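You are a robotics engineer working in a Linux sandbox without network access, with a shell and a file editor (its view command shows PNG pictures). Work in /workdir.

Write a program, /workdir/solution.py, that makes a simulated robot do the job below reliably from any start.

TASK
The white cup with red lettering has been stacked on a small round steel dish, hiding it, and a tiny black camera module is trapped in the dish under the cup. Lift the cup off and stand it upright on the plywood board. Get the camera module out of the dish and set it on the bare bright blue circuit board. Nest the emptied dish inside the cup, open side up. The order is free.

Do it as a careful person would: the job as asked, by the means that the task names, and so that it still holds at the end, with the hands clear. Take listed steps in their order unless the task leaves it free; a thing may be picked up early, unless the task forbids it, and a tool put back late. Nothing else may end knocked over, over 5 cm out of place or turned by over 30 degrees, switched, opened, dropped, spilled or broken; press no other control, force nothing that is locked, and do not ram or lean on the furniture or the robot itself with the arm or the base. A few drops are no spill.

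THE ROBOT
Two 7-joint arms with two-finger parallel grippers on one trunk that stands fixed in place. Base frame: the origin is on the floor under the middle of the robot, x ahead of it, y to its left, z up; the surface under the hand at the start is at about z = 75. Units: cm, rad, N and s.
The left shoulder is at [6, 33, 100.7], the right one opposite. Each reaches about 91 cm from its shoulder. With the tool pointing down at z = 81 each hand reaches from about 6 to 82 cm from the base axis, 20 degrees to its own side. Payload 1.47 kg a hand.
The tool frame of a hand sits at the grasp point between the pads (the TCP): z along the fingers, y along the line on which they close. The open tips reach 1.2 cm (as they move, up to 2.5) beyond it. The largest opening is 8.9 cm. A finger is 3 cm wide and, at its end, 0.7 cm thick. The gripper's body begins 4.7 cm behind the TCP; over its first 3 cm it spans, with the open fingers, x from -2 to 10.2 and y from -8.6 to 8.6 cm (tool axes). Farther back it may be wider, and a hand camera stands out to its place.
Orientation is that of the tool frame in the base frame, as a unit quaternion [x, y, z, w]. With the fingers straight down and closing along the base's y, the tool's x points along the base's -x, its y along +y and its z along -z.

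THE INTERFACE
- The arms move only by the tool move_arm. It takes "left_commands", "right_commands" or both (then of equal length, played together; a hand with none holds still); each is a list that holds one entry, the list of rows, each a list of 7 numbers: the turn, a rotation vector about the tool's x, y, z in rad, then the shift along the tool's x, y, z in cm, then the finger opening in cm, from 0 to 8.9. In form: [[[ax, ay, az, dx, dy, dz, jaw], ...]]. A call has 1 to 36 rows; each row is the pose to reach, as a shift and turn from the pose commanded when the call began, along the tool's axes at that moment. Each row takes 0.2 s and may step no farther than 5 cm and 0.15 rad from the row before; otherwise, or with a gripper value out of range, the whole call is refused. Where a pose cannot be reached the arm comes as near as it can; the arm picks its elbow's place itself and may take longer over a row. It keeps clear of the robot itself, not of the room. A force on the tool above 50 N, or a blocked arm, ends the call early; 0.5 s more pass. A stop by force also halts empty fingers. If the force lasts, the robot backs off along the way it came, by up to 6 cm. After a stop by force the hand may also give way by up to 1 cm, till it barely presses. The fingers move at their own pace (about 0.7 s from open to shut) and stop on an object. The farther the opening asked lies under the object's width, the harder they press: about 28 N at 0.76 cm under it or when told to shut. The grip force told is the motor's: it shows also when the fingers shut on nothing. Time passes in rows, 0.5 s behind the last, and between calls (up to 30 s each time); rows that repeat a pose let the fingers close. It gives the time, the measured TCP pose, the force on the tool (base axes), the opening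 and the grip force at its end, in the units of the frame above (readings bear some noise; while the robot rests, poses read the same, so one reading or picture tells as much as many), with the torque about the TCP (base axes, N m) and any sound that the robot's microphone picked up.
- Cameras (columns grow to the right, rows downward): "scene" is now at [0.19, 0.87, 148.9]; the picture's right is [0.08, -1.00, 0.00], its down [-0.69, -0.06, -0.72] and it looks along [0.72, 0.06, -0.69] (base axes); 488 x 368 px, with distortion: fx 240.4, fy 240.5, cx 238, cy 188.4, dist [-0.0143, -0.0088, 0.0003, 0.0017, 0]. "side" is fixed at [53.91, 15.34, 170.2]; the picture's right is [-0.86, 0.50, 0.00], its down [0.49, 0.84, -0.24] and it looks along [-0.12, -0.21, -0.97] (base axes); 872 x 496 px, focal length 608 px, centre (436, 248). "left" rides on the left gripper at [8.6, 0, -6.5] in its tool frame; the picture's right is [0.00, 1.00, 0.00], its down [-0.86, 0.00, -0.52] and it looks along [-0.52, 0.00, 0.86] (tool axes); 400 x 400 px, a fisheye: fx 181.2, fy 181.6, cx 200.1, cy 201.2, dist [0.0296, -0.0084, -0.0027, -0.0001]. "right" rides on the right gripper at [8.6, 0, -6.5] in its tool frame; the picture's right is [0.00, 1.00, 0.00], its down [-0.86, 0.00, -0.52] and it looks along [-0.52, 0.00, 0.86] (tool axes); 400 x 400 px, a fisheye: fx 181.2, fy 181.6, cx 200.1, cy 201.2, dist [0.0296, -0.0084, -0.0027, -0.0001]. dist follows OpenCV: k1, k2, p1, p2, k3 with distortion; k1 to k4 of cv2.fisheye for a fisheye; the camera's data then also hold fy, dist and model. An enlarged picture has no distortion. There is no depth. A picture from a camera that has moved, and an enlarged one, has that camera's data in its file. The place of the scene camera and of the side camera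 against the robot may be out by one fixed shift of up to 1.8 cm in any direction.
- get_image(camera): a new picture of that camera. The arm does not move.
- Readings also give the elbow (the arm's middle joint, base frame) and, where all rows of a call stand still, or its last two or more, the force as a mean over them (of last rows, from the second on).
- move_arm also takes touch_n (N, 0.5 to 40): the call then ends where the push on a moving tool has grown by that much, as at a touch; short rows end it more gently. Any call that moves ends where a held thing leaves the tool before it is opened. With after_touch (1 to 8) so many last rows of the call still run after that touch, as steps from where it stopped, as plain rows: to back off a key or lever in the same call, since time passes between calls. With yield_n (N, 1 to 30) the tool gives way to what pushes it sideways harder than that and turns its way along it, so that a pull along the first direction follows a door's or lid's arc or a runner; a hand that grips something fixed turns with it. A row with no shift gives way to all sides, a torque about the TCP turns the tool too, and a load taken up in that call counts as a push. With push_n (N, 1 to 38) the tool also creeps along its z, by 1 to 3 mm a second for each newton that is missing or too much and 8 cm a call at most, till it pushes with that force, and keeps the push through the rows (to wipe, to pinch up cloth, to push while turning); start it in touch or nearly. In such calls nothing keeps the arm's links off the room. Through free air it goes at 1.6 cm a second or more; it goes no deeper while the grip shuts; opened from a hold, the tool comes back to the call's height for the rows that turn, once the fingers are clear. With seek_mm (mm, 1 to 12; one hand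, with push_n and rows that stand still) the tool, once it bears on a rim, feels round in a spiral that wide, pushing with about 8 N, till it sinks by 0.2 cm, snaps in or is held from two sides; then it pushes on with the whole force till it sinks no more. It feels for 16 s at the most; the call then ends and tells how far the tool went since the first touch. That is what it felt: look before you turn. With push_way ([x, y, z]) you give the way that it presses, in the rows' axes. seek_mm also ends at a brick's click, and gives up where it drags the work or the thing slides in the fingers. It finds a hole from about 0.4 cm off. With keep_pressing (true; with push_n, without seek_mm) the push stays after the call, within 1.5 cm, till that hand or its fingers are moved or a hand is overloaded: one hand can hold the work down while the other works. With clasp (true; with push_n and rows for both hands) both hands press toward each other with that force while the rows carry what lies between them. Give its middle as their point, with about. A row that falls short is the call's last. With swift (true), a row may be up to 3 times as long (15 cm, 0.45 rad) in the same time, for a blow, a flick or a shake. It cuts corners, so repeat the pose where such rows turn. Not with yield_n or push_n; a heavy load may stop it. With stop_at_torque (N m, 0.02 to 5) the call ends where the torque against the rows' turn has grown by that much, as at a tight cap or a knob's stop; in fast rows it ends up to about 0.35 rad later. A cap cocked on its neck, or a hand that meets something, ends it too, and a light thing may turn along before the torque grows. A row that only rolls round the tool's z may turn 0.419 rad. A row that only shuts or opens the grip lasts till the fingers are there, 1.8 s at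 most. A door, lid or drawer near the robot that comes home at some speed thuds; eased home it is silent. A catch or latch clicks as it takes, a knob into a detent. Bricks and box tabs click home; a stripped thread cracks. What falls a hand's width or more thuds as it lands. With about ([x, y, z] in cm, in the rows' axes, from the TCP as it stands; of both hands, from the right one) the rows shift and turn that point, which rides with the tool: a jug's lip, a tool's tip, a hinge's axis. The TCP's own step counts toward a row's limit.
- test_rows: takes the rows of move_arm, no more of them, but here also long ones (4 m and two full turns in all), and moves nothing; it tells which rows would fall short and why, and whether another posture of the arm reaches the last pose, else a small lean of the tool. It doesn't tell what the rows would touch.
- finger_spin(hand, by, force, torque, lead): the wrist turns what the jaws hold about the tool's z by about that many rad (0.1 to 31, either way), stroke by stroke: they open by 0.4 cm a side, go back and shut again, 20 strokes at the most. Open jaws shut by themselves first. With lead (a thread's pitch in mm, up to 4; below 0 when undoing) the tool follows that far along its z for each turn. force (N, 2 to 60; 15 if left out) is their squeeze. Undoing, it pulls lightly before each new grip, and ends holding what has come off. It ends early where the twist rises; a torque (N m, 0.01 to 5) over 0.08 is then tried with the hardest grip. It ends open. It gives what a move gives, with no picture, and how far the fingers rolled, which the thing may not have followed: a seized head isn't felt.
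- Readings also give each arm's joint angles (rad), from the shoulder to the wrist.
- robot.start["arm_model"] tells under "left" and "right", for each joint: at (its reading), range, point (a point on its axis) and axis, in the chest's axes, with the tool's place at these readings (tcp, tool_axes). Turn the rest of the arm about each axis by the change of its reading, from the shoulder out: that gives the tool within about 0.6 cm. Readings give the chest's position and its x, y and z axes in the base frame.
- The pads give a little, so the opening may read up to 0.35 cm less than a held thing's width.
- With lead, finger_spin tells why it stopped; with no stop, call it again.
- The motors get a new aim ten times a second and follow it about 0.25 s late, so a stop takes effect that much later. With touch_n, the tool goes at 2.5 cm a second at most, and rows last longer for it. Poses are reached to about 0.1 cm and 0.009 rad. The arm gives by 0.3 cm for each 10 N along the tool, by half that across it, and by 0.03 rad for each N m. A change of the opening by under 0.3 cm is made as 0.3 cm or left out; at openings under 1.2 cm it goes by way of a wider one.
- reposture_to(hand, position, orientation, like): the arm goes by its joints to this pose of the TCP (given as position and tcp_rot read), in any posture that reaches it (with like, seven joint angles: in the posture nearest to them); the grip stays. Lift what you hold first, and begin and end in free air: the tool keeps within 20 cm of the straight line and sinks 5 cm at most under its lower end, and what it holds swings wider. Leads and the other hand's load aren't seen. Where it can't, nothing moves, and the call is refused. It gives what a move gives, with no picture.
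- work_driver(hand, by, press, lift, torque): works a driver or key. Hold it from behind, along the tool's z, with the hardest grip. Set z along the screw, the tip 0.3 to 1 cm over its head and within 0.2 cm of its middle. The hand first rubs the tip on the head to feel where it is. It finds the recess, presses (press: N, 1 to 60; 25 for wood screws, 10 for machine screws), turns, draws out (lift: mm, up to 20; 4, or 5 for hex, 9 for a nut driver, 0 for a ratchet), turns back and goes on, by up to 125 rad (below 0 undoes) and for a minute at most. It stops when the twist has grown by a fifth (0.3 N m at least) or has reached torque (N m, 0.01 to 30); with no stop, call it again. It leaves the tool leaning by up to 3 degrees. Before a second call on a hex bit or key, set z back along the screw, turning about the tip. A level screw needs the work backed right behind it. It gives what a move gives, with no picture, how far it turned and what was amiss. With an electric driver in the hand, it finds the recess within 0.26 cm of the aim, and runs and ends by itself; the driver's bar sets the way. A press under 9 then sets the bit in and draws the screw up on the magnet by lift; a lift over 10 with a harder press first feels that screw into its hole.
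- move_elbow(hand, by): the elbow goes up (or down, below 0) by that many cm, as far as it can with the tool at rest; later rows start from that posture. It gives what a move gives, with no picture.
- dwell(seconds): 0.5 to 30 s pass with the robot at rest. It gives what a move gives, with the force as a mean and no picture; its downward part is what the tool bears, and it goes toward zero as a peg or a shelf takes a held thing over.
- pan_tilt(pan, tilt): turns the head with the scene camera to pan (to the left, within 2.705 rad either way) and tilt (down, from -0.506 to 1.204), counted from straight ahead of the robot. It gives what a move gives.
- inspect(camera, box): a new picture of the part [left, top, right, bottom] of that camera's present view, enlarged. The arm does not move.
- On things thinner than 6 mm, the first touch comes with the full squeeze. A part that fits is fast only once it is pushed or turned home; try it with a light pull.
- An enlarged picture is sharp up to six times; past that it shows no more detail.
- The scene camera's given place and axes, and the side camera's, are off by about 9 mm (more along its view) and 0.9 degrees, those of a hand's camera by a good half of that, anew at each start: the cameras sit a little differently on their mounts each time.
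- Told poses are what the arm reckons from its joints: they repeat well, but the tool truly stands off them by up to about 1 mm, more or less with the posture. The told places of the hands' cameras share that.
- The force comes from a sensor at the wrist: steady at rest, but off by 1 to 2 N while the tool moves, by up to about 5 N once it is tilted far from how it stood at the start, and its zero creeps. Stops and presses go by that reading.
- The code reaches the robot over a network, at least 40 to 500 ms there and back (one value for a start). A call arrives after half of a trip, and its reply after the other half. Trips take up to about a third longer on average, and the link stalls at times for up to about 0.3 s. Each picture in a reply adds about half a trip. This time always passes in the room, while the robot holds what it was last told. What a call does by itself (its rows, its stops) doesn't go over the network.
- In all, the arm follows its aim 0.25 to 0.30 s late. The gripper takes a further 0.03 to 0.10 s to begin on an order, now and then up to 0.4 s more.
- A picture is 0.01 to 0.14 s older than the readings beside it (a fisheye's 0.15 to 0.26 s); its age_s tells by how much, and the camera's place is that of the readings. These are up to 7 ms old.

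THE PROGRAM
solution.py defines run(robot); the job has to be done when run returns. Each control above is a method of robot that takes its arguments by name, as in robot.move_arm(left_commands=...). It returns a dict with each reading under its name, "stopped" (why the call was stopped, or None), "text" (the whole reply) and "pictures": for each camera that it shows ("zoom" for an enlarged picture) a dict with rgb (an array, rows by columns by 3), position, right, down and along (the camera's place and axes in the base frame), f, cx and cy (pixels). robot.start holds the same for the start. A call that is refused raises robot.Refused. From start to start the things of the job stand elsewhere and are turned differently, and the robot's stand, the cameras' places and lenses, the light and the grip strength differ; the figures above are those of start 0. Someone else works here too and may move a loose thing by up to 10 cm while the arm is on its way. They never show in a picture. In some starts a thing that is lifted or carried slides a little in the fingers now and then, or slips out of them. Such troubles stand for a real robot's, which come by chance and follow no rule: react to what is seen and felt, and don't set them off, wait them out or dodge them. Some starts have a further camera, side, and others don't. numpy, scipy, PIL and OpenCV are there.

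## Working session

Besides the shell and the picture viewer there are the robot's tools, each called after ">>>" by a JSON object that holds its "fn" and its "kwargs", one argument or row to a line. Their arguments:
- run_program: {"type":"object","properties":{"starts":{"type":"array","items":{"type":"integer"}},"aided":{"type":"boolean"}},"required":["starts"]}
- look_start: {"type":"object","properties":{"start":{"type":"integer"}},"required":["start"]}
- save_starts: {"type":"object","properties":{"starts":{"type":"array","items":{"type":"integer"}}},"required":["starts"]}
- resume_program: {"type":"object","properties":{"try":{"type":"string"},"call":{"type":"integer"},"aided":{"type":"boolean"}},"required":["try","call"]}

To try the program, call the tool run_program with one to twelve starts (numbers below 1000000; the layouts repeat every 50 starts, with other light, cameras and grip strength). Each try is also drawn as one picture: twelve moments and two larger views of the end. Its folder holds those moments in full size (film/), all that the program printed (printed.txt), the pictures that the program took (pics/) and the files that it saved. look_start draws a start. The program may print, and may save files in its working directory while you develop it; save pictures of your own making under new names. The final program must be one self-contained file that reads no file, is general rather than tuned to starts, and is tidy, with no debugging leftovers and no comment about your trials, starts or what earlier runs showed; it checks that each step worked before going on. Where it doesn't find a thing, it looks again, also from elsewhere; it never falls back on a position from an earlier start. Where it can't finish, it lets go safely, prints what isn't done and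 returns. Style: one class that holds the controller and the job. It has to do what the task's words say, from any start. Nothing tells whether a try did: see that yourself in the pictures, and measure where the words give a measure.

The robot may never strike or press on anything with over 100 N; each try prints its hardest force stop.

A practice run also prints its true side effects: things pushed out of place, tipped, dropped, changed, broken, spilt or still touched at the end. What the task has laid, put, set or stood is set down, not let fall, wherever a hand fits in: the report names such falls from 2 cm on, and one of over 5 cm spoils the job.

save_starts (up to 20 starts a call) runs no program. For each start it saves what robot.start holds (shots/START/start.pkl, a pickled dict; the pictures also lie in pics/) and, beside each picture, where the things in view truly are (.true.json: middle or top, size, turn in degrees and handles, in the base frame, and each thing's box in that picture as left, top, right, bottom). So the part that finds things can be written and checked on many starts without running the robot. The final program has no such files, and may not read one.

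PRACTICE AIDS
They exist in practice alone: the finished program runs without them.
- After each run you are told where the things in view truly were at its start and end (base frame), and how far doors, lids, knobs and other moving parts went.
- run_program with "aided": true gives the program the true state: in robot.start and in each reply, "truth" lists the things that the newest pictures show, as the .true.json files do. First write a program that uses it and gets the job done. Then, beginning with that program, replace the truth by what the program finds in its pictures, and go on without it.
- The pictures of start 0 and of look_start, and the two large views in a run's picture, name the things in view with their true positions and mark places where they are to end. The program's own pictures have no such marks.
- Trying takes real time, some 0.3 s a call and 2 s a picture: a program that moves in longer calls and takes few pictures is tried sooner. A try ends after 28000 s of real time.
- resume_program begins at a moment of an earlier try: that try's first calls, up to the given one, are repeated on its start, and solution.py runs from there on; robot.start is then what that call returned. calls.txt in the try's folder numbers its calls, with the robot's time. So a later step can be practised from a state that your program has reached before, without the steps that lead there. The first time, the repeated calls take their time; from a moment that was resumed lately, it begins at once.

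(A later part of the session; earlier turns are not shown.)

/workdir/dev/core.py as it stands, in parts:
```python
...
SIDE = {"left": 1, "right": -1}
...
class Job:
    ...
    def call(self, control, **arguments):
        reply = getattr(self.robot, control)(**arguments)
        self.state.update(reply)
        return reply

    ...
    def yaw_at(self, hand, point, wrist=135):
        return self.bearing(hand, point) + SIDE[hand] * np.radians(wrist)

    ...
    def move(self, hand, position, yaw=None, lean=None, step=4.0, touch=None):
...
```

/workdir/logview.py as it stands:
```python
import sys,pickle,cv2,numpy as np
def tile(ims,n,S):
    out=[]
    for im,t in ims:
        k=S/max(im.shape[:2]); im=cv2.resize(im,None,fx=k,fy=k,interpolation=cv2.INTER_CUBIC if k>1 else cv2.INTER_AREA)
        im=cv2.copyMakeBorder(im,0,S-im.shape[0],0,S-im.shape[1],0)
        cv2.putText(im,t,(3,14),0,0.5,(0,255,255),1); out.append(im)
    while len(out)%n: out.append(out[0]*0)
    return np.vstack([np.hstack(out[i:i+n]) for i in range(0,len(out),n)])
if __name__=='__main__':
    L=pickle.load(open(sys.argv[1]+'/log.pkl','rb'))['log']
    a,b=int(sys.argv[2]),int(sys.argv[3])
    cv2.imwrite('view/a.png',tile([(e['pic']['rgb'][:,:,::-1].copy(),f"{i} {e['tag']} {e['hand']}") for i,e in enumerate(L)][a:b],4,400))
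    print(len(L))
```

```bash
cd /workdir && for s in 102 154 322 695; do echo "=== $s"; grep -vE "^survey|^ply|^blue" runs/012_start$s/printed.txt | sed -E 's/j7=[-0-9.]+ //; s/the force on the tool changed by as much as was asked.*/TOUCH/; s/stopped in row//' | cut -c1-170 | grep -E "truth|op=0\.|TOUCH|hand\)|short|_lift" | head -42; done
```

```text
=== 102
!!!! short 1.7262703932310217 [ 42.30551859 -11.77720676  90.95      ] 10.387768113944027
cup_pre    t=61.7 left [42.29, -11.86, 86.34] F=[0.2, -0.1, 2.8] op=0.6 
      truth white tool cup [46.5, -12.0, 81.7] -> [46.5, -11.9, 82.9] 3 90.0 t 63.4
cup_lift   t=63.4 left [42.29, -11.75, 87.57] F=[-0.1, -0.1, -0.7] op=0.6 
      truth white tool cup [46.5, -11.9, 82.9] -> [38.6, 28.6, 83.0] 3 130.0 t 68.7
cup_carry  t=68.7 left [35.33, 26.02, 87.71] F=[-0.1, -0.2, -0.6] op=0.6 
      truth white tool cup [38.7, 28.5, 83.0] -> [38.6, 28.5, 81.4] 3 130.0 t 71.7
cup_carry  t=71.7 left [35.24, 25.95, 86.04] F=[0.1, -0.1, -0.5] op=0.6  11 (left hand): TOUCH
mod_pre    t=100.3 right [46.84, -11.99, 77.93] F=[0.5, -0.2, 0.5] op=2.19  8 (right hand): TOUCH
      truth camera module [46.8, -12.0, 75.8] -> [46.7, -12.0, 78.9] 0 90.0 t 104.8
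mod_lift   t=104.8 right [46.8, -12.01, 81.12] F=[0.6, 0.1, 0.0] op=1.2 
      truth camera module [46.7, -12.0, 78.9] -> [50.8, -23.0, 78.9] 0 -177.0 t 110.7
      truth camera module [50.9, -23.0, 78.9] -> [50.9, -23.0, 76.4] 0 -177.0 t 114.8
      truth camera module [50.9, -23.0, 76.4] -> [50.9, -23.0, 75.6] 0 -177.0 t 117.2
mod_carry  t=117.2 right [50.78, -22.93, 77.85] F=[0.6, 0.2, 0.3] op=1.2  9 (right hand): TOUCH
dish2      t=146.3 left [44.3, -11.68, 78.53] F=[0.2, 0.1, 1.0] op=0.81 
      truth steel parts dish [47.2, -11.9, 75.7] -> [47.0, -11.8, 77.3] 12 93.0 t 147.9
dish_lift  t=147.9 left [44.31, -11.66, 80.78] F=[-0.2, -0.3, -0.3] op=0.72 
      truth steel parts dish [47.0, -11.8, 77.4] -> [47.0, -11.8, 80.7] 19 93.0 t 149.5
dish_lift  t=149.5 left [44.42, -11.66, 84.48] F=[0.1, -0.4, -0.4] op=0.69 
      truth steel parts dish [47.0, -11.8, 80.7] -> [30.9, 1.3, 76.3] 169 48.0 t 151.4
dish_over  t=151.4 left [42.1, 0.64, 87.2] F=[0.1, -0.4, -0.1] op=0.0  7 (left hand): the held thing left the tool; the commanded pose is now the measured one
      truth steel parts dish [30.9, 1.3, 76.3] -> [31.4, 1.4, 75.7] 180 6.0 t 154.2
dish_over  t=154.2 left [37.38, 27.76, 93.45] F=[-0.1, -0.1, -0.1] op=0.0 
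dish_over  t=159.8 left [37.45, 27.7, 84.45] F=[0.0, 0.0, -0.3] op=0.0 
dish_over  t=164.8 left [37.51, 27.75, 82.89] F=[0.1, -0.3, 0.4] op=0.0  22 (left hand): TOUCH
dish_over  t=166.1 left [37.61, 27.74, 82.99] F=[-0.3, -0.3, 0.0] op=0.0 
=== 154
!!!! short 5.327662197701068 [ 47.30028808 -12.05091775  90.95      ] 7.145550313548398
cup_pre    t=58.0 left [48.73, -9.42, 93.8] F=[-0.5, 0.0, -0.2] op=0.0 
cup_lift   t=59.0 left [48.67, -9.59, 93.15] F=[-1.0, 0.1, -0.3] op=0.0 
cup_carry  t=63.9 left [37.64, 23.77, 87.58] F=[-0.2, -0.2, -0.1] op=0.0 
cup_carry  t=68.6 left [37.8, 23.84, 84.28] F=[-0.3, -0.1, -0.1] op=0.0 
    def T(s,n): return np.array(s.truth[n]['centre'])
=== 322
!!!! short 1.1380363605534471 [ 42.30582998 -11.77101123  90.95      ] 10.467516036696274
cup_pre    t=63.4 left [42.36, -11.81, 86.3] F=[0.7, 0.2, 2.4] op=0.59 
      truth white tool cup [46.7, -12.0, 81.7] -> [46.5, -11.9, 82.9] 2 91.0 t 65.0
cup_lift   t=65.0 left [42.31, -11.7, 87.55] F=[0.1, -0.1, -1.1] op=0.59 
      truth white tool cup [46.5, -11.9, 82.9] -> [34.7, 28.7, 83.1] 3 131.0 t 70.3
cup_carry  t=70.3 left [31.35, 26.17, 87.78] F=[-0.2, -0.1, -1.0] op=0.59 
      truth white tool cup [34.7, 28.7, 83.1] -> [34.8, 28.8, 81.3] 3 131.0 t 73.3
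cup_carry  t=73.3 left [31.49, 26.24, 85.98] F=[-0.1, 0.2, -0.2] op=0.59  11 (left hand): TOUCH
mod_pre    t=101.0 right [46.79, -11.98, 77.96] F=[0.3, -0.1, -0.1] op=2.19  7 (right hand): TOUCH
      truth camera module [46.8, -12.0, 75.8] -> [46.8, -12.0, 78.9] 0 89.0 t 105.4
mod_lift   t=105.4 right [46.76, -11.98, 81.16] F=[0.3, 0.1, -0.7] op=1.21 
      truth camera module [46.8, -12.0, 78.9] -> [56.0, -9.9, 78.5] 0 -165.0 t 110.4
      truth camera module [56.0, -9.9, 78.5] -> [55.9, -9.9, 76.1] 0 -165.0 t 114.1
mod_carry  t=116.1 right [55.92, -9.8, 78.17] F=[0.1, 0.2, -0.2] op=1.21  7 (right hand): TOUCH
dish2      t=144.8 left [44.35, -11.47, 79.03] F=[0.0, 0.1, 0.0] op=0.0 
dish_lift  t=146.1 left [44.49, -11.49, 80.04] F=[0.0, 0.3, 0.4] op=0.0 
dish_lift  t=147.4 left [44.47, -11.46, 82.95] F=[0.2, 0.1, -0.1] op=0.0 
dish_over  t=152.9 left [33.78, 27.98, 93.58] F=[-0.1, 0.0, 0.0] op=0.0 
dish_over  t=154.2 left [33.76, 28.08, 93.53] F=[0.2, -0.4, 0.2] op=0.0 
dish_over  t=159.6 left [33.69, 27.95, 84.37] F=[0.3, -0.1, 0.0] op=0.0 
dish_over  t=164.5 left [33.76, 27.97, 82.91] F=[0.4, 0.3, -0.1] op=0.0  21 (left hand): TOUCH
dish_over  t=165.8 left [33.86, 27.99, 82.99] F=[0.2, -0.1, -0.5] op=0.0 
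=== 695
cup_pre    t=59.7 right [47.92, -15.02, 86.31] F=[0.4, -0.8, 3.3] op=0.57 
      truth white tool cup [51.7, -16.9, 81.7] -> [51.3, -16.9, 82.9] 3 90.0 t 61.4
cup_lift   t=61.4 right [47.56, -15.07, 87.6] F=[0.3, 0.0, -1.1] op=0.57 
      truth white tool cup [51.3, -16.9, 82.9] -> [44.2, 12.1, 83.0] 3 120.0 t 65.6
cup_carry  t=65.6 right [40.11, 11.85, 87.76] F=[0.2, -0.2, -1.1] op=0.57 
      truth white tool cup [44.2, 12.1, 83.0] -> [44.2, 12.1, 81.3] 3 120.0 t 68.7
cup_carry  t=68.7 right [40.11, 11.85, 86.07] F=[0.3, 0.0, -0.8] op=0.57  11 (right hand): TOUCH
mod_pre    t=96.2 right [51.83, -16.96, 77.88] F=[-0.2, -0.2, 0.3] op=2.2  8 (right hand): TOUCH
      truth camera module [51.8, -16.9, 75.8] -> [51.8, -16.9, 78.9] 0 89.0 t 100.7
mod_lift   t=100.7 right [51.79, -16.98, 81.08] F=[0.2, -0.1, 0.1] op=1.22 
      truth camera module [51.8, -16.9, 78.9] -> [68.1, -15.0, 79.0] 0 -174.0 t 108.6
      truth camera module [68.1, -15.0, 79.0] -> [68.1, -15.1, 76.5] 1 -174.0 t 112.8
      truth camera module [68.1, -15.1, 76.5] -> [68.1, -15.1, 75.6] 1 -174.0 t 115.4
mod_carry  t=115.4 right [68.12, -15.23, 77.73] F=[0.0, -0.1, 0.6] op=1.22  10 (right hand): TOUCH
dish2      t=143.8 right [49.45, -15.85, 78.08] F=[-0.3, -0.5, 3.1] op=0.95 
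      truth steel parts dish [51.9, -17.0, 75.8] -> [51.5, -16.9, 78.6] 20 88.0 t 146.3
dish_lift  t=146.3 right [49.33, -15.86, 81.8] F=[-0.1, 0.2, -0.4] op=0.68 
      truth steel parts dish [51.5, -16.9, 78.6] -> [51.5, -16.9, 90.2] 21 88.0 t 148.9
dish_lift  t=148.9 right [49.34, -15.85, 93.48] F=[0.3, -0.1, -0.5] op=0.68 
      truth steel parts dish [51.5, -16.9, 90.2] -> [45.4, 10.4, 90.1] 26 116.0 t 152.6
dish_over  t=152.6 right [43.32, 10.24, 93.47] F=[0.3, 0.5, -0.2] op=0.68 
dish_over  t=153.5 right [43.33, 10.22, 93.49] F=[0.1, 0.0, -0.3] op=0.68 
      truth steel parts dish [45.4, 10.4, 90.1] -> [45.6, 10.7, 88.2] 26 115.0 t 156.1
dish_over  t=156.1 right [43.47, 10.57, 91.64] F=[0.1, -0.1, -0.4] op=0.68 
dish_over  t=158.6 right [43.51, 10.57, 91.14] F=[0.0, 0.0, -0.5] op=0.68  9 (right hand): TOUCH
dish_over  t=159.9 right [43.61, 10.57, 91.27] F=[0.2, 0.0, -0.2] op=0.68 
      truth steel parts dish [45.7, 10.7, 87.9] -> [44.6, 11.9, 77.0] 0 129.0 t 161.2
```

```bash
cd /workdir && for s in 102 154 322; do echo "=== $s"; sed -E 's/the force on the tool changed by as much as was asked.*/TOUCH/; s/stopped in row//' runs/012_start$s/printed.txt | cut -c1-200 | grep -E "^cup |^cup_pre|short|^dish2|^ply|^dish_lift"; done; echo; sed -E 's/the force on the tool changed by as much as was asked.*/TOUCH/; s/stopped in row//' runs/012_start695/printed.txt | cut -c1-200 | grep -A30 "^cup2" ; grep -h short runs/012_*/printed.txt
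```

```text
=== 102
ply        t=49.0 left [33.51, 35.48, 94.96] j7=-0.298 F=[-0.1, 0.0, 0.2] op=0.0 
cup        t=52.5 left [47.22, -3.4, 96.53] j7=-0.545 F=[0.1, -0.3, 0.0] op=3.48 
cup_pre    t=54.3 left [42.76, -11.06, 95.14] j7=-0.171 F=[0.1, 0.0, 0.2] op=3.48 
cup_pre    t=55.2 left [42.65, -11.24, 93.74] j7=-0.133 F=[-0.3, -0.1, 0.3] op=3.48 
cup_pre    t=56.2 left [42.7, -11.33, 92.57] j7=-0.113 F=[-0.2, 0.1, 0.0] op=3.48 
!!!! short 1.7262703932310217 [ 42.30551859 -11.77720676  90.95      ] 10.387768113944027
cup_pre    t=60.1 left [42.24, -11.79, 86.17] j7=-0.066 F=[0.0, -0.1, 0.1] op=3.48 
cup_pre    t=61.7 left [42.29, -11.86, 86.34] j7=-0.063 F=[0.2, -0.1, 2.8] op=0.6 
dish2      t=137.1 left [47.19, -3.4, 95.06] j7=-0.26 F=[0.0, 0.1, -0.3] op=2.19 
dish2      t=138.7 left [47.21, -3.36, 83.13] j7=-0.202 F=[-0.2, 0.0, 0.0] op=2.19 
dish2      t=141.1 left [44.08, -11.66, 80.05] j7=-0.077 F=[-0.2, -0.2, 0.1] op=2.19 
dish2      t=142.0 left [44.09, -11.66, 80.07] j7=-0.077 F=[-0.1, -0.2, 0.1] op=2.19 
dish2      t=144.8 left [44.3, -11.69, 78.5] j7=-0.068 F=[-0.1, 0.0, -0.2] op=2.19 
dish2      t=146.3 left [44.3, -11.68, 78.53] j7=-0.066 F=[0.2, 0.1, 1.0] op=0.81 
dish_lift  t=147.9 left [44.31, -11.66, 80.78] j7=-0.079 F=[-0.2, -0.3, -0.3] op=0.72 
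dish_lift  t=149.5 left [44.42, -11.66, 84.48] j7=-0.096 F=[0.1, -0.4, -0.4] op=0.69 
=== 154
ply        t=47.2 left [36.52, 33.4, 95.07] j7=-0.354 F=[-0.2, 0.0, -0.2] op=0.0 
ply        t=48.5 left [36.74, 33.41, 94.86] j7=-0.354 F=[-0.4, 0.2, -0.4] op=0.0 
cup        t=51.8 left [51.78, -3.31, 96.53] j7=-0.529 F=[-0.3, -0.3, -0.3] op=3.48 
cup_pre    t=53.1 left [48.9, -8.8, 95.61] j7=-0.241 F=[-0.4, -0.4, -0.4] op=3.48 
cup_pre    t=53.9 left [48.87, -8.94, 95.32] j7=-0.241 F=[-0.4, 0.0, -0.1] op=3.48 
cup_pre    t=54.8 left [48.87, -9.06, 95.07] j7=-0.23 F=[-0.2, 0.0, -0.4] op=3.48 
!!!! short 5.327662197701068 [ 47.30028808 -12.05091775  90.95      ] 7.145550313548398
cup_pre    t=56.5 left [48.75, -9.43, 93.72] j7=-0.192 F=[-0.2, 0.0, -0.1] op=3.48 
cup_pre    t=58.0 left [48.73, -9.42, 93.8] j7=-0.188 F=[-0.5, 0.0, -0.2] op=0.0 
=== 322
ply        t=47.2 left [29.86, 35.73, 95.07] j7=-0.122 F=[0.2, 0.1, 0.2] op=0.0 
ply        t=48.5 left [29.93, 35.91, 94.87] j7=-0.127 F=[0.1, -0.3, 0.1] op=0.0 
cup        t=52.0 left [47.42, -3.23, 96.7] j7=-0.354 F=[0.3, 0.2, -0.2] op=3.49 
cup        t=53.2 left [47.27, -3.46, 96.47] j7=-0.358 F=[-0.1, 0.0, 0.0] op=3.49 
cup_pre    t=55.5 left [42.69, -11.04, 95.1] j7=-0.161 F=[-0.3, -0.2, 0.5] op=3.49 
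cup_pre    t=57.4 left [42.55, -11.49, 93.09] j7=-0.133 F=[-0.4, -0.4, 0.4] op=3.49 
cup_pre    t=58.2 left [42.55, -11.47, 92.02] j7=-0.136 F=[0.1, 0.0, 0.2] op=3.49 
!!!! short 1.1380363605534471 [ 42.30582998 -11.77101123  90.95      ] 10.467516036696274
cup_pre    t=61.9 left [42.34, -11.77, 86.15] j7=-0.082 F=[0.1, -0.1, 0.2] op=3.49 
cup_pre    t=63.4 left [42.36, -11.81, 86.3] j7=-0.079 F=[0.7, 0.2, 2.4] op=0.59 
dish2      t=137.3 left [47.21, -3.36, 95.04] j7=-0.271 F=[-0.1, 0.2, -0.1] op=2.19 
dish2      t=138.9 left [47.18, -3.37, 83.21] j7=-0.209 F=[-0.1, 0.1, -0.2] op=2.19 
dish2      t=140.4 left [44.34, -11.47, 80.26] j7=-0.091 F=[-0.1, 0.6, 0.0] op=2.19 
dish2      t=141.3 left [44.31, -11.44, 80.09] j7=-0.079 F=[0.1, 0.2, 0.0] op=2.19 
dish2      t=143.6 left [44.35, -11.48, 79.02] j7=-0.072 F=[0.0, 0.2, 0.0] op=2.19 
dish2      t=144.8 left [44.35, -11.47, 79.03] j7=-0.072 F=[0.0, 0.1, 0.0] op=0.0 
dish_lift  t=146.1 left [44.49, -11.49, 80.04] j7=-0.075 F=[0.0, 0.3, 0.4] op=0.0 
dish_lift  t=147.4 left [44.47, -11.46, 82.95] j7=-0.07 F=[0.2, 0.1, -0.1] op=0.0 

cup2       t=127.5 right [59.86, -17.52, 95.03] j7=0.279 F=[0.2, -0.2, -0.2] op=2.2 
cup2       t=131.0 right [44.93, 3.5, 95.99] j7=-0.518 F=[0.4, 0.0, 0.1] op=2.2 
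dish2      t=134.0 right [48.08, -24.75, 94.96] j7=-0.517 F=[0.1, -0.2, 0.0] op=2.2 
dish2      t=135.7 right [48.08, -24.7, 83.3] j7=-0.454 F=[0.1, 0.0, 0.2] op=2.2 
dish2      t=137.7 right [49.37, -15.83, 79.98] j7=-0.211 F=[0.1, 0.0, -0.2] op=2.2 
dish2      t=139.0 right [49.37, -15.83, 79.99] j7=-0.206 F=[0.1, -0.1, -0.1] op=2.2 
dish2      t=142.6 right [49.41, -15.87, 77.91] j7=-0.173 F=[0.2, 0.2, -0.2] op=2.2 
dish2      t=143.8 right [49.45, -15.85, 78.08] j7=-0.168 F=[-0.3, -0.5, 3.1] op=0.95 
      truth steel parts dish [51.9, -17.0, 75.8] -> [51.5, -16.9, 78.6] 20 88.0 t 146.3
dish_lift  t=146.3 right [49.33, -15.86, 81.8] j7=-0.239 F=[-0.1, 0.2, -0.4] op=0.68 
{'name': 'steel parts dish', 'centre': [51.5, -16.9, 78.6], 'size': [6.6, 6.4, 1.4], 'yaw': 88.0, 'tilt': 20, 'foot_top_z': [76.4, 80.7]} [0.01759249 2.3988998  3.20553743]
      truth steel parts dish [51.5, -16.9, 78.6] -> [51.5, -16.9, 90.2] 21 88.0 t 148.9
dish_lift  t=148.9 right [49.34, -15.85, 93.48] j7=-0.38 F=[0.3, -0.1, -0.5] op=0.68 
      truth steel parts dish [51.5, -16.9, 90.2] -> [45.4, 10.4, 90.1] 26 116.0 t 152.6
dish_over  t=152.6 right [43.32, 10.24, 93.47] j7=-0.206 F=[0.3, 0.5, -0.2] op=0.68 
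dish_over  t=153.5 right [43.33, 10.22, 93.49] j7=-0.208 F=[0.1, 0.0, -0.3] op=0.68 
{'name': 'steel parts dish', 'centre': [45.4, 10.4, 90.1], 'size': [6.6, 6.4, 1.4], 'yaw': 116.0, 'tilt': 26, 'foot_top_z': [87.6, 92.6]} [0.0923292  2.34794133 3.20749853]
      truth steel parts dish [45.4, 10.4, 90.1] -> [45.6, 10.7, 88.2] 26 115.0 t 156.1
dish_over  t=156.1 right [43.47, 10.57, 91.64] j7=-0.162 F=[0.1, -0.1, -0.4] op=0.68 
dish_over  t=158.6 right [43.51, 10.57, 91.14] j7=-0.168 F=[0.0, 0.0, -0.5] op=0.68  9 (right hand): TOUCH
dish_over  t=159.9 right [43.61, 10.57, 91.27] j7=-0.178 F=[0.2, 0.0, -0.2] op=0.68 
      truth steel parts dish [45.7, 10.7, 87.9] -> [44.6, 11.9, 77.0] 0 129.0 t 161.2
dish_over  t=161.2 right [43.6, 10.58, 91.26] j7=-0.178 F=[0.2, 0.1, -0.1] op=1.41 
dish_over  t=162.3 right [43.82, 10.47, 91.78] j7=-0.197 F=[0.1, 0.1, -0.1] op=1.41 
nested     t=163.2 right [44.01, 10.33, 93.04] j7=-0.204 F=[0.1, -0.2, -0.3] op=1.41 
nested     t=164.7 right [44.8, 3.54, 94.98] j7=-0.257 F=[0.4, 0.0, 0.0] op=1.41 
nested     t=166.0 right [44.89, 3.57, 94.0] j7=-0.262 F=[0.2, -0.1, -0.3] op=1.41 
{'name': 'steel parts dish', 'centre': [44.6, 11.9, 77.0], 'size': [6.6, 6.4, 1.4], 'yaw': 129.0, 'tilt': 0, 'foot_top_z': [76.3, 77.7]} {'name': 'white tool cup', 'centre': [44.4, 12.0, 81.2], 'size'
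                                                                                                                                                                                                        
!!!! short 1.7262703932310217 [ 42.30551859 -11.77720676  90.95      ] 10.387768113944027
!!!! short 5.327662197701068 [ 47.30028808 -12.05091775  90.95      ] 7.145550313548398
!!!! short 1.1380363605534471 [ 42.30582998 -11.77101123  90.95      ] 10.467516036696274
```

```bash
cd /workdir && python -c "
import pickle
L=pickle.load(open('runs/012_start154/log.pkl','rb'))['log']
for e in L: print(e['tag'],e['hand'],e['pose'])
"; grep -n "" runs/012_start154/calls.txt | sed -n 28,40p | cut -c1-300
```

```text
survey left ([42.86, 25.1, 104.49], [-0.313, 0.95, 0.0, 0.001])
survey left ([52.16, 14.56, 100.48], [-0.705, 0.709, 0.003, -0.001])
survey left ([61.47, 11.46, 98.55], [0.996, -0.087, 0.0, 0.0])
survey left ([47.15, 17.88, 94.5], [0.814, 0.581, -0.002, 0.0])
survey right ([42.91, -25.13, 104.43], [0.317, 0.949, -0.004, -0.002])
survey right ([52.08, -14.61, 100.51], [0.705, 0.71, -0.001, -0.001])
survey right ([61.53, -11.52, 98.52], [0.996, 0.085, -0.001, -0.001])
survey right ([47.22, -17.94, 94.5], [0.814, -0.581, 0.0, 0.0])
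ply left ([36.74, 33.41, 94.86], [0.885, -0.466, 0.001, 0.0])
cup left ([51.78, -3.31, 96.53], [0.711, -0.703, 0.0, 0.003])
cup_pre left ([48.87, -9.06, 95.07], [0.714, -0.7, 0.004, 0.002])
cup_lift left ([48.67, -9.59, 93.15], [0.715, -0.699, 0.003, 0.003])
cup_carry left ([37.64, 23.77, 87.58], [0.885, -0.465, 0.002, 0.002])
cup_set left ([36.58, 33.48, 95.91], [0.885, -0.466, 0.0, -0.001])
cup_set left ([36.58, 33.48, 95.91], [0.885, -0.466, 0.0, -0.001])
blue right ([59.32, -13.19, 88.61], [0.984, 0.179, 0.0, 0.0])
blue right ([59.32, -13.19, 88.61], [0.984, 0.179, 0.0, 0.0])
dish_far right ([48.84, -20.05, 95.45], [0.822, 0.569, 0.0, -0.001])
28:28 53.1 s move_arm
29:29 53.9 s move_arm
30:30 54.8 s move_arm
31:31 55.0 s get_image
32:32 56.5 s move_arm
33:33 58.0 s move_arm
34:34 59.0 s move_arm
35:35 59.2 s get_image
36:36 63.9 s move_arm
37:37 64.1 s get_image
38:38 68.6 s move_arm
39:39 69.9 s move_arm
40:40 71.6 s move_arm
```

```bash
cd /workdir && cp solution.py dev/sol_e5.py && cat dev/core.py > solution.py && cat >> solution.py <<'E'

def run(robot):
    s=Job(robot)  if 'pictures' in robot.start and 'left' in robot.start['pictures'] and 'arm_model' in robot.start else None
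    print(robot.start.keys())
    r=robot.move_arm(left_commands=[[[0,0,0,0,0,0,3.5]]])
    print(r['text'])
    r=robot.test_rows(left_commands=[[[0,0,0,0,0,k,3.5] for k in (1,2,3,4,6,8)]])
    print(r['text'])
    r=robot.move_arm(left_commands=[[[0,0,0,0,0,k,3.5] for k in (1,2,3,4)]])
    print(r['text'])
    robot.get_image(camera='scene')
E
```

```text
(no output)
```

>>> {"fn": "resume_program", "kwargs": {
  "try": "012_start154",
  "call": 30,
  "aided": true
}}

```text
start 154: the program ran to its end; ended at 58 s after 4 calls; force stops 0; side effects: none; picture: runs/013_start154/film.png
truly, at the start (base frame, cm): white tool cup middle [51.8, -12.0, 81.7], turned 90.0 degrees; plywood work board middle [41.5, 26.4, 75.4], turned 96.0 degrees; blue main board middle [67.4, -10.1, 75.1], turned 171.0 degrees; steel tweezers middle [39.7, -39.0, 75.4], turned 90.0 degrees; tweezers leg middle [40.3, -40.0, 75.4], turned to -0.0 degrees (shut 0.0, open 5.0)
truly, at the end (base frame, cm): white tool cup middle [51.8, -12.0, 81.7], turned 90.0 degrees; plywood work board middle [41.5, 26.4, 75.4], turned 96.0 degrees; blue main board middle [67.4, -10.1, 75.1], turned 171.0 degrees; solder reel middle [69.0, 7.5, 76.3], turned 90.0 degrees; pale phone mid-frame middle [64.0, -28.0, 75.3], turned 95.0 degrees; black board brush middle [60.5, 11.5, 75.8], turned 87.0 degrees; tweezers leg middle [40.3, -40.0, 75.4], turned to -0.0 degrees (shut 0.0, open 5.0); steel tweezers middle [39.7, -39.0, 75.4], turned 90.0 degrees; iron stand middle [83.3, -10.3, 79.2], turned 90.0 degrees; red screwdriver middle [62.5, 27.5, 75.6], turned 160.0 degrees; phone battery middle [82.6, 10.6, 75.4], turned 88.0 degrees; dark phone mid-frame middle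 [74.0, 24.5, 75.3], turned 82.0 degrees; opened white phone middle [82.8, 13.4, 75.3], turned 86.0 degrees
truly, parts that move: tweezers leg turns from 0 (shut) to 5 (open) degrees: -0 at the start, -0 to -0 on the way, -0 at the end
dict_keys(['stopped', 'text', 'time_s', 'left_position', 'left_tcp_rot', 'left_ft_force', 'left_ft_torque', 'left_opening', 'left_grip_force', 'left_joint angles', 'left_elbow', 'left hand out of reach, approached as far as the arm can', 'right_position', 'right_tcp_rot', 'right_ft_force', 'right_ft_torque', 'right_opening', 'right_grip_force', 'right_joint angles', 'right_elbow', "left joints allow a turn about the tool's z of", 'chest position', 'chest axes', 'head pan, tilt', 'truth', 'pictures', 'arm_model'])
time_s: 55.7
left_position: [48.89, -9.07, 95.08]
left_tcp_rot: [0.714, -0.7, 0.004, 0.002]
left_ft_force: [-0.3, 0.0, -0.2]
left_mean force: [-0.33, -0.07, -0.2]
left_ft_torque: [0.0, -0.04, 0.01]
left_opening: 3.48
left_grip_force: 0.1
left_joint angles: [3.058, -1.061, -1.623, 1.41, -1.058, 1.595, -0.23]
left_elbow: [32.1, 29.91, 114.82]
right_position: [36.02, -33.97, 111.99]
right_tcp_rot: [0.93, 0.368, 0.001, 0.0]
right_ft_force: [0.2, -0.1, -0.1]
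right_mean force: [0.03, 0.01, -0.12]
right_ft_torque: [0.0, 0.03, 0.01]
right_opening: 0.0
right_grip_force: 22.5
right_joint angles: [1.192, -0.902, -0.665, 2.084, -0.522, 1.806, -0.148]
right_elbow: [1.39, -53.21, 122.1]
left joints allow a turn about the tool's z of: [2.793, -3.142]
chest position: [0.0, -0.01, 100.69]
chest axes: [[1.0, 0.0, 0.0], [0.0, 1.0, 0.0], [0.0, 0.0, 1.0]]
head pan, tilt: [0.065, 0.81]
every row is in reach
time_s: 57.3
left_position: [48.87, -9.04, 91.03]
left_tcp_rot: [0.714, -0.7, 0.003, 0.003]
left_ft_force: [-0.3, -0.1, -0.3]
left_ft_torque: [0.01, -0.05, 0.0]
left_opening: 3.48
left_grip_force: 0.0
left_joint angles: [3.037, -1.103, -1.662, 1.482, -1.096, 1.522, -0.206]
left_elbow: [32.8, 30.5, 113.51]
right_position: [36.02, -33.98, 112.0]
right_tcp_rot: [0.93, 0.368, 0.001, 0.0]
right_ft_force: [0.0, 0.0, 0.0]
right_ft_torque: [-0.01, 0.01, 0.0]
right_opening: 0.0
right_grip_force: 22.9
right_joint angles: [1.192, -0.902, -0.665, 2.084, -0.522, 1.806, -0.148]
right_elbow: [1.39, -53.21, 122.1]
left joints allow a turn about the tool's z of: [2.793, -3.316]
chest position: [0.0, -0.01, 100.69]
chest axes: [[1.0, 0.0, 0.0], [0.0, 1.0, 0.0], [0.0, 0.0, 1.0]]
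head pan, tilt: [0.065, 0.81]
```

```bash
cd /workdir && python -c "
import pickle,numpy as np
np.set_printoptions(precision=3,suppress=True)
d=pickle.load(open('shots/0/start.pkl','rb'))
for h in ('left','right'):
    m=d['arm_model'][h]
    for k in m: print(h,k,np.array(m[k]).tolist())
print([k for k in d])
"; cat runs/012_start154/calls.txt | head -3; ls runs/012_start154
```

```text
left at [1.1013, -0.4222, -0.40387, 1.82911, -0.16319, 1.70187, -2.43404]
left range [[-3.05433, 3.05433], [-2.02458, 2.05949], [-3.05433, 3.05433], [-0.05236, 3.15905], [-3.05433, 3.05433], [-1.65806, 3.10669], [-3.05433, 3.05433]]
left point [[6.0, 33.0, 0.0], [6.0, 33.0, 0.0], [0.57, 43.71, 26.73], [4.4, 40.71, 28.71], [30.25, 20.24, 40.78], [30.25, 20.24, 40.78], [36.03, 15.3, 31.09]]
left axis [[0.0, 0.0, -1.0], [0.8918, 0.4525, 0.0], [0.1854, -0.3654, -0.9122], [0.6579, 0.7357, -0.161], [-0.7531, 0.6447, -0.1313], [0.6503, 0.7597, 0.0], [-0.0004, 0.0004, 1.0]]
left slides [False, False, False, False, False, False, False]
left tcp [36.03, 15.29, 16.11]
left tool_axes [[-1.0, 0.0004, -0.0004], [0.0004, 1.0, -0.0004], [0.0004, -0.0004, -1.0]]
right at [1.17862, -0.60929, -0.46251, 2.00661, -0.25936, 1.68965, -2.38237]
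right range [[-3.05433, 3.05433], [-2.02458, 2.05949], [-3.05433, 3.05433], [-0.05236, 3.15905], [-3.05433, 3.05433], [-1.65806, 3.10669], [-3.05433, 3.05433]]
right point [[6.0, -33.0, 0.0], [6.0, -33.0, 0.0], [-0.41, -48.49, 24.03], [3.23, -45.83, 26.72], [28.63, -24.48, 38.2], [28.63, -24.48, 38.2], [34.14, -19.24, 28.49]]
right axis [[0.0, 0.0, 1.0], [-0.9241, 0.3822, 0.0], [-0.2187, -0.5288, 0.8201], [-0.6871, 0.6802, 0.2554], [0.7204, 0.6834, 0.1181], [-0.6883, 0.7254, 0.0008], [-0.0009, 0.0002, -1.0]]
right slides [False, False, False, False, False, False, False]
right tcp [34.13, -19.24, 13.52]
right tool_axes [[-1.0, 0.0001, 0.0009], [0.0001, 1.0, 0.0002], [-0.0009, 0.0002, -1.0]]
['stopped', 'text', 'time_s', 'left_position', 'left_tcp_rot', 'left_ft_force', 'left_ft_torque', 'left_opening', 'left_grip_force', 'left_joint angles', 'left_elbow', 'right_position', 'right_tcp_rot', 'right_ft_force', 'right_ft_torque', 'right_opening', 'right_grip_force', 'right_joint angles', 'right_elbow', 'chest position', 'chest axes', 'head pan, tilt', 'pictures', 'arm_model']
1 5.0 s move_arm
2 7.3 s move_arm
3 7.5 s get_image
calls.txt
film
film.png
log.pkl
pics
printed.txt
solution.py
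```

```bash
cd /workdir && cat dev/core.py > solution.py && cat >> solution.py <<'E'

def run(robot):
    s=Job(robot)
    def show(h,t,r=None): print(t,h,s.state[h+'_position'],s.state[h+'_joint angles'],s.state[h+'_elbow'],s.state['time_s'],[k for k in (r or {}) if 'reach' in k])
    def go(h,x,y,z,w):
        p=np.array([x,y*SIDE[h],z]); s.move(h,p,s.yaw_at(h,p,w)); show(h,f'{x} {y} {z} {w}')
    for h in ('right','left'):
        show(h,'start')
        r=s.call('move_elbow',hand=h,by=20); show(h,'elbow',r)
        go(h,36,34,112,135)
    for h in ('left','right'):
        for a in ((43,25,104,60),(52,14,100,120),(61,11,98,190),(47,18,95,260),(34,35,95,135),(52,-3,96,135),(47,-12,92,135),(34,26,92,135),(47,-12,92,135),(28,10,92,135),(45,-20,92,135),(36,34,112,135)): go(h,*a)
    print(r['text'][-300:])
    print(' '*1500)
E
```

```text
(no output)
```

>>> {"fn": "run_program", "kwargs": {
  "starts": [154],
  "aided": true
}}

```text
start 154: the program ran to its end; ended at 89 s after 28 calls; force stops 0; side effects: none; picture: runs/014_start154/film.png
truly, at the start (base frame, cm): white tool cup middle [51.8, -12.0, 81.7], turned 90.0 degrees; plywood work board middle [41.5, 26.4, 75.4], turned 96.0 degrees; blue main board middle [67.4, -10.1, 75.1], turned 171.0 degrees; steel tweezers middle [39.7, -39.0, 75.4], turned 90.0 degrees; tweezers leg middle [40.3, -40.0, 75.4], turned to -0.0 degrees (shut 0.0, open 5.0)
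truly, at the end (base frame, cm): white tool cup middle [51.8, -12.0, 81.7], turned 90.0 degrees; plywood work board middle [41.5, 26.4, 75.4], turned 96.0 degrees; blue main board middle [67.4, -10.1, 75.1], turned 171.0 degrees; steel tweezers middle [39.7, -39.0, 75.4], turned 90.0 degrees; tweezers leg middle [40.3, -40.0, 75.4], turned to -0.0 degrees (shut 0.0, open 5.0)
truly, parts that move: tweezers leg turns from 0 (shut) to 5 (open) degrees: -0 at the start, -0 to -0 on the way, -0 at the end
 0.644, -0.778, 1.464, 0.463, 1.229, -1.056] [13.19, -13.4, 121.89] 72.0 []
34 26 92 135 right [34.09, -26.01, 91.9] [1.152, -0.857, -0.812, 2.672, -0.63, 1.216, -0.237] [1.41, -52.6, 122.59] 75.3 []
47 -12 92 135 right [46.94, 12.02, 92.01] [1.438, 0.67, -0.841, 1.463, 0.511, 1.239, -1.08] [12.7, -12.82, 121.51] 78.5 []
28 10 92 135 right [28.06, -10.04, 92.03] [1.681, -0.675, -0.801, 2.597, -0.527, 1.117, -0.339] [11.4, -47.89, 125.9] 81.3 []
45 -20 92 135 right [44.97, 20.1, 92.06] [1.396, 0.864, -0.815, 1.127, 0.595, 1.374, -1.058] [14.1, -9.38, 117.02] 84.4 []
36 34 112 135 right [36.07, -34.05, 112.06] [1.255, -0.939, -0.679, 2.075, -0.557, 1.838, -0.11] [2.5, -54.2, 121.29] 88.5 []
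 [0.01, 0.01, 0.01]
right_opening: 8.89
right_grip_force: 0.1
right_joint angles: [0.286, -0.6, -0.213, 2.126, -0.119, 1.604, -0.646]
right_elbow: [-5.51, -37.49, 127.8]
chest position: [0.0, -0.01, 100.69]
chest axes: [[1.0, 0.0, 0.0], [0.0, 1.0, 0.0], [0.0, 0.0, 1.0]]
head pan, tilt: [0.065, 0.81]
```

```bash
cd /workdir && cut -c1-200 runs/014_start154/printed.txt
```

```text
start right [36.12, -15.16, 108.75] [1.011, -0.469, -0.363, 2.11, -0.164, 1.477, -2.44] [2.92, -41.49, 129.09] 0.0 []
elbow right [36.11, -15.17, 108.75] [1.011, -0.469, -0.363, 2.11, -0.164, 1.477, -2.438] [2.92, -41.49, 129.09] 0.9 ['right hand out of reach, approached as far as the arm can']
36 34 112 135 right [35.97, -34.06, 112.0] [0.284, -0.6, -0.213, 2.126, -0.119, 1.604, -0.646] [-5.51, -37.49, 127.8] 6.0 []
start left [37.55, 11.02, 116.67] [0.873, -0.269, -0.211, 1.735, -0.056, 1.669, -2.478] [5.02, 35.91, 130.3] 6.0 []
elbow left [37.55, 11.02, 116.67] [0.873, -0.269, -0.211, 1.735, -0.056, 1.669, -2.478] [5.02, 35.91, 130.3] 7.0 ['left hand out of reach, approached as far as the arm can']
36 34 112 135 left [36.08, 34.03, 112.04] [0.216, -0.585, -0.168, 2.119, -0.089, 1.602, -0.681] [-5.4, 36.41, 127.99] 12.0 []
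43 25 104 60 left [42.94, 24.95, 103.93] [0.604, -0.363, -0.328, 2.173, -0.12, 1.316, -1.979] [2.22, 37.72, 129.89] 15.7 []
52 14 100 120 left [51.95, 14.01, 100.07] [0.604, 0.079, -0.218, 1.852, 0.016, 1.218, -1.063] [12.71, 29.7, 129.51] 18.4 []
61 11 98 190 left [61.09, 10.99, 98.04] [0.661, 0.445, -0.368, 1.442, 0.164, 1.288, 0.075] [20.61, 23.98, 125.02] 21.6 []
47 18 95 260 left [46.97, 17.94, 94.97] [0.805, -0.101, -0.442, 2.194, -0.045, 1.038, 1.436] [8.79, 33.29, 130.3] 24.9 []
34 35 95 135 left [34.04, 35.04, 95.03] [0.789, -0.894, -0.71, 2.63, -0.557, 1.309, -0.262] [-5.89, 49.81, 122.2] 29.0 []
52 -3 96 135 left [51.96, -2.98, 96.05] [1.253, 0.503, -0.761, 1.527, 0.356, 1.26, -1.005] [14.91, 17.49, 124.49] 32.3 []
47 -12 92 135 left [47.06, -12.03, 92.1] [1.328, 0.613, -0.674, 1.461, 0.393, 1.211, -1.016] [14.0, 14.19, 122.31] 33.9 []
34 26 92 135 left [33.91, 25.99, 91.84] [1.054, -0.799, -0.737, 2.688, -0.555, 1.166, -0.304] [0.0, 50.7, 123.89] 37.2 []
47 -12 92 135 left [47.28, -11.99, 92.05] [1.36, 0.634, -0.731, 1.456, 0.436, 1.222, -1.038] [13.7, 13.7, 122.01] 40.5 []
28 10 92 135 left [27.93, 10.02, 91.91] [1.522, -0.599, -0.665, 2.615, -0.415, 1.056, -0.433] [8.6, 46.21, 127.21] 43.1 []
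45 -20 92 135 left [45.01, -19.99, 91.93] [1.323, 0.812, -0.665, 1.141, 0.483, 1.335, -1.011] [15.11, 10.39, 117.9] 46.0 []
36 34 112 135 left [36.2, 34.03, 112.26] [1.162, -0.869, -0.661, 2.07, -0.501, 1.798, -0.182] [1.1, 52.38, 122.8] 50.1 []
43 25 104 60 right [42.98, -24.97, 103.92] [0.707, -0.374, -0.414, 2.169, -0.157, 1.323, -1.955] [2.6, -38.7, 129.69] 53.8 []
52 14 100 120 right [52.02, -14.01, 100.05] [0.7, 0.075, -0.319, 1.861, 0.023, 1.206, -1.065] [12.51, -29.59, 129.51] 56.4 []
61 11 98 190 right [61.0, -11.06, 98.02] [0.728, 0.452, -0.452, 1.447, 0.195, 1.292, 0.052] [20.28, -23.39, 125.01] 59.7 []
47 18 95 260 right [47.05, -17.9, 94.97] [0.902, -0.103, -0.534, 2.192, -0.063, 1.038, 1.449] [9.02, -33.49, 130.29] 63.0 []
34 35 95 135 right [33.86, -34.98, 95.02] [0.874, -0.956, -0.763, 2.625, -0.616, 1.363, -0.192] [-5.2, -52.01, 120.71] 67.1 []
52 -3 96 135 right [52.03, 3.07, 96.08] [1.353, 0.56, -0.909, 1.522, 0.45, 1.283, -1.061] [13.99, -16.01, 123.81] 70.3 []
47 -12 92 135 right [46.94, 11.95, 92.02] [1.398, 0.644, -0.778, 1.464, 0.463, 1.229, -1.056] [13.19, -13.4, 121.89] 72.0 []
34 26 92 135 right [34.09, -26.01, 91.9] [1.152, -0.857, -0.812, 2.672, -0.63, 1.216, -0.237] [1.41, -52.6, 122.59] 75.3 []
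47 -12 92 135 right [46.94, 12.02, 92.01] [1.438, 0.67, -0.841, 1.463, 0.511, 1.239, -1.08] [12.7, -12.82, 121.51] 78.5 []
28 10 92 135 right [28.06, -10.04, 92.03] [1.681, -0.675, -0.801, 2.597, -0.527, 1.117, -0.339] [11.4, -47.89, 125.9] 81.3 []
45 -20 92 135 right [44.97, 20.1, 92.06] [1.396, 0.864, -0.815, 1.127, 0.595, 1.374, -1.058] [14.1, -9.38, 117.02] 84.4 []
36 34 112 135 right [36.07, -34.05, 112.06] [1.255, -0.939, -0.679, 2.075, -0.557, 1.838, -0.11] [2.5, -54.2, 121.29] 88.5 []
 [0.01, 0.01, 0.01]
right_opening: 8.89
right_grip_force: 0.1
right_joint angles: [0.286, -0.6, -0.213, 2.126, -0.119, 1.604, -0.646]
right_elbow: [-5.51, -37.49, 127.8]
chest position: [0.0, -0.01, 100.69]
chest axes: [[1.0, 0.0, 0.0], [0.0, 1.0, 0.0], [0.0, 0.0, 1.0]]
head pan, tilt: [0.065, 0.81]
                                                                                                                                                                                                        
```

```bash
cd /workdir && grep -h "truth " runs/012_*/printed.txt | grep -vE "cup|module|dish" | head; cat > dev/vis.py <<'E'
import cv2
import numpy as np
from scipy import ndimage
from scipy.optimize import least_squares
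from scipy.spatial.transform import Rotation

TABLE = 75.0
SIDE = {"left": 1, "right": -1}
TIP = 2.5


class Vis:
    def camera(self, view, mount=None):
        """Place and axes (rows: right, down, along) of the camera that took a view."""
        mount = self.mount[view["hand"]] if mount is None else mount
        place, axes = self.nominal[view["hand"]]
        return (view["tcp"] + view["rotation"].apply(place + mount[:3]),
                (view["rotation"] * Rotation.from_rotvec(mount[3:])).apply(axes))

    def project(self, view, points):
        place, axes = self.camera(view)
        x, y, z = np.moveaxis((points - place) @ axes.T, -1, 0)
        radius = np.hypot(x, y) + 1e-9
        angle = np.arctan2(radius, z)
        if view.get("model") == "fisheye":
            scale = angle * np.polyval([*view["dist"][::-1], 1], angle ** 2) / radius
        else:
            scale = 1 / np.maximum(z, 1e-3)
        return view["f"] * scale * x + view["cx"], view.get("fy", view["f"]) * scale * y + view["cy"], angle

    def hidden(self, view, points):
        """Which points the gripper hides from its own camera."""
        to_tool = view["rotation"].as_matrix()
        place = (self.camera(view)[0] - view["tcp"]) @ to_tool
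        ray = (points - view["tcp"]) @ to_tool - place
        reach = (1.5 - place[0]) / np.minimum(ray[..., 0], -1e-6)
        y, z = np.abs(place[1] + reach * ray[..., 1]), place[2] + reach * ray[..., 2]
        return (z < TIP + 0.3) & (y < view["opening"] / 2 + 1.2 + 1.4 * np.maximum(0, 1 - z))

    @staticmethod
    def grid(centre, half, cell):
        half = np.broadcast_to(half, 2)
        steps = [np.arange(-round(h / cell), round(h / cell) + 1) * cell for h in half]
        return np.stack(np.meshgrid(*steps, indexing="ij"), -1) + centre[:2]

    def sample(self, view, xy, z):
        points = np.concatenate([xy, np.broadcast_to(z, xy.shape[:-1])[..., None]], -1)
        u, v, angle = self.project(view, points)
        height, width = view["rgb"].shape[:2]
        seen = (u > 1) & (v > 1) & (u < width - 2) & (v < height - 2) & (angle < 1.1) & ~self.hidden(view, points)
        return cv2.remap(view["rgb"], u.astype(np.float32), v.astype(np.float32), cv2.INTER_LINEAR), seen

    def calibrate(self, hand, views):
        xy = self.grid(np.array([55.0, SIDE[hand] * 5]), (32, 40), 0.15)
        for window in (41, 21):
            plans = []
            for view in views:
                rgb, seen = self.sample(view, xy, TABLE)
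                place = self.camera(view)[0]
                seen &= np.linalg.norm(xy - place[:2], axis=-1) < 1.1 * (place[2] - TABLE)
                grey = np.log(rgb.sum(-1) + 30)
                grey = cv2.GaussianBlur(grey, (0, 0), 1) - cv2.GaussianBlur(grey, (0, 0), 8)
                plans.append((np.clip(128 + 200 * grey, 0, 255).astype(np.uint8),
                              cv2.erode(seen.astype(np.uint8), np.ones((21, 21)))))
            matches = []
            for i in range(len(views)):
                for j in range(i):
                    (a, seen_a), (b, seen_b) = plans[i], plans[j]
                    corners = cv2.goodFeaturesToTrack(a, 150, 0.02, 12, mask=seen_a & seen_b, blockSize=9)
                    if corners is None:
                        continue
                    options = {"winSize": (window, window), "maxLevel": 1}
                    there = cv2.calcOpticalFlowPyrLK(a, b, corners, None, **options)[0]
                    back, found, error = cv2.calcOpticalFlowPyrLK(b, a, there, None, **options)
                    good = (np.linalg.norm(back - corners, axis=-1) < 0.5) & (found > 0) & (error < 20)
                    pair = []
                    for view, pixels in ((views[i], corners[good]), (views[j], there[good])):
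                        place, axes = self.camera(view)
                        points = np.c_[xy[0, 0] + 0.15 * pixels[:, ::-1], np.full(len(pixels), TABLE)]
                        pair.append((view, (points - place) @ axes.T))
                    matches.append(pair)

            def misfit(mount):
                gaps = [mount / [15, 15, 15, 0.3, 0.3, 0.3]]
                for pair in matches:
                    hits = []
                    for view, rays in pair:
                        place, axes = self.camera(view, mount)
                        rays = rays @ axes
                        hits.append(place[:2] + rays[:, :2] * (TABLE - place[2]) / rays[:, 2:])
                    gaps.append((hits[0] - hits[1]).ravel())
                return np.concatenate(gaps)

            for scale in (0.3, 0.04):
                fit = least_squares(misfit, self.mount[hand], loss="cauchy", f_scale=scale, x_scale=[1, 1, 1, .02, .02, .02])
                self.mount[hand] = fit.x
        return len(fit.fun) // 2, np.median(np.abs(fit.fun))
E
cat > dev/off.py <<'E'
import sys,pickle,glob,numpy as np,cv2,os
sys.path.insert(0,'/workdir'); sys.path.insert(0,'/workdir/dev')
from scipy.spatial.transform import Rotation
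from logview import tile
CUP,PLY,BLUE,DISH,MOD='white tool cup','plywood work board','blue main board','steel parts dish','camera module'
RUNS=sorted(glob.glob('/workdir/runs/01[12]_*'))
def load(cls,run,cal=True):
    d=pickle.load(open(run+'/log.pkl','rb')); s=cls.__new__(cls)
    s.nominal={h:(L['position'],L['axes']) for h,L in d['lens'].items()}
    s.mount={h:np.zeros(6) for h in d['lens']}
    V=[]
    for e in d['log']:
        v=dict(e['pic']); v.update(rgb=v['rgb'].astype(np.float32),hand=e['hand'],tcp=np.array(e['pose'][0]),rotation=Rotation.from_quat(e['pose'][1]),opening=e['opening'],tag=e['tag'],truth=e['truth'],held=None)
        V.append(v)
    if cal and os.path.exists(run+'/mount.pkl'): s.mount=pickle.load(open(run+'/mount.pkl','rb'))
    return s,V
def T(v,n): return np.array(v['truth'][n]['centre'])
def u8(a): return np.clip(a,0,255).astype(np.uint8)
def bgr(a):
    a=u8(a); a=np.dstack([a]*3) if a.ndim==2 else a[:,:,::-1]
    return np.ascontiguousarray(a[::-1,::-1])
def show(ims,n,S,name='a'): cv2.imwrite(f'/workdir/view/{name}.png',tile([(bgr(a),t) for a,t in ims],n,S))
E
cat > t_cal.py <<'E'
from dev.off import *
from vis import *
import time
np.set_printoptions(precision=2,suppress=True)
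for run in RUNS:
    s,V=load(Vis,run,False)
    for h in ('left','right'):
        t=time.time(); r=s.calibrate(h,[v for v in V if v['tag']=='survey' and v['hand']==h])
        print(run[-8:],h,s.mount[h][:3],np.degrees(s.mount[h][3:]),r[0],round(r[1],3),round(time.time()-t,1))
    pickle.dump(s.mount,open(run+'/mount.pkl','wb'))
print({k:v for k,v in V[9].items() if k in('f','fy','cx','cy','model','dist')})
E
python t_cal.py
```

```text
1_start1 left [-0.11  0.32 -0.63] [-0.58 -0.01  0.07] 597 0.045 0.3
1_start1 right [1.06 0.71 0.18] [-0.03 -0.43  0.94] 513 0.041 0.3
_start20 left [-0.06  0.04 -0.17] [0.37 0.22 0.06] 504 0.04 0.3
_start20 right [ 0.01  0.18 -0.98] [ 0.22 -0.04  0.03] 436 0.034 0.3
start102 left [ 0.13  0.19 -0.37] [-0.34  0.09 -0.29] 605 0.035 0.3
start102 right [0.24 0.13 0.25] [ 0.05 -0.29 -0.13] 544 0.034 0.2
start154 left [-0.08  0.06 -0.37] [-0.43  0.17  0.1 ] 497 0.044 0.2
start154 right [-0.05  0.37 -0.52] [-0.38  0.05  0.41] 446 0.04 0.3
start208 left [-0.28  0.58 -0.6 ] [-0.19 -0.54  0.95] 627 0.038 0.2
start208 right [-0.54  0.55 -0.09] [-0.16  0.1  -0.03] 601 0.032 0.3
start260 left [ 0.07 -0.38 -0.67] [0.51 0.43 0.24] 555 0.032 0.2
start260 right [-0.17  0.3   0.43] [ 0.29 -0.16 -0.27] 430 0.039 0.2
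start322 left [-0.76  0.25  0.32] [0.17 0.2  0.23] 551 0.064 0.3
start322 right [ 0.36  0.01 -0.45] [-0.09 -0.2  -0.26] 527 0.048 0.3
start374 left [-0.04  0.43 -0.16] [ 0.41 -0.05  0.47] 655 0.039 0.2
start374 right [ 0.31  0.64 -0.65] [-0.42  0.07  0.21] 631 0.042 0.3
start429 left [0.44 0.06 0.42] [-0.74 -0.1  -0.45] 479 0.039 0.2
start429 right [-0.22  0.3   0.06] [-0.18 -0.69  0.01] 432 0.054 0.3
start480 left [-0.57  0.4   0.02] [-0.25 -0.28 -0.29] 512 0.05 0.3
start480 right [0.2  0.3  0.04] [-0.41 -0.1  -0.37] 424 0.038 0.3
start533 left [0.38 0.24 0.35] [-0.24 -0.23  0.36] 648 0.035 0.2
start533 right [ 0.08 -0.02  0.16] [-0.07  0.43 -0.51] 583 0.033 0.2
start584 left [ 0.25  0.21 -0.46] [-0.13  0.59  0.1 ] 594 0.055 0.2
start584 right [-0.41  0.13  0.61] [-0.15  0.02 -0.01] 515 0.037 0.2
start641 left [-0.02  0.21 -0.28] [ 0.49 -0.07  0.26] 565 0.042 0.2
start641 right [-0.22  0.13  0.32] [-0.01 -0.65  0.48] 495 0.038 0.2
start695 left [-1.29  0.29  1.14] [-0.11 -0.53  0.89] 489 0.029 0.2
start695 right [ 0.32  0.74 -0.28] [ 0.4  -0.41  0.2 ] 422 0.048 0.2
{'f': 256.8, 'cx': 200.2, 'cy': 429.9}
```

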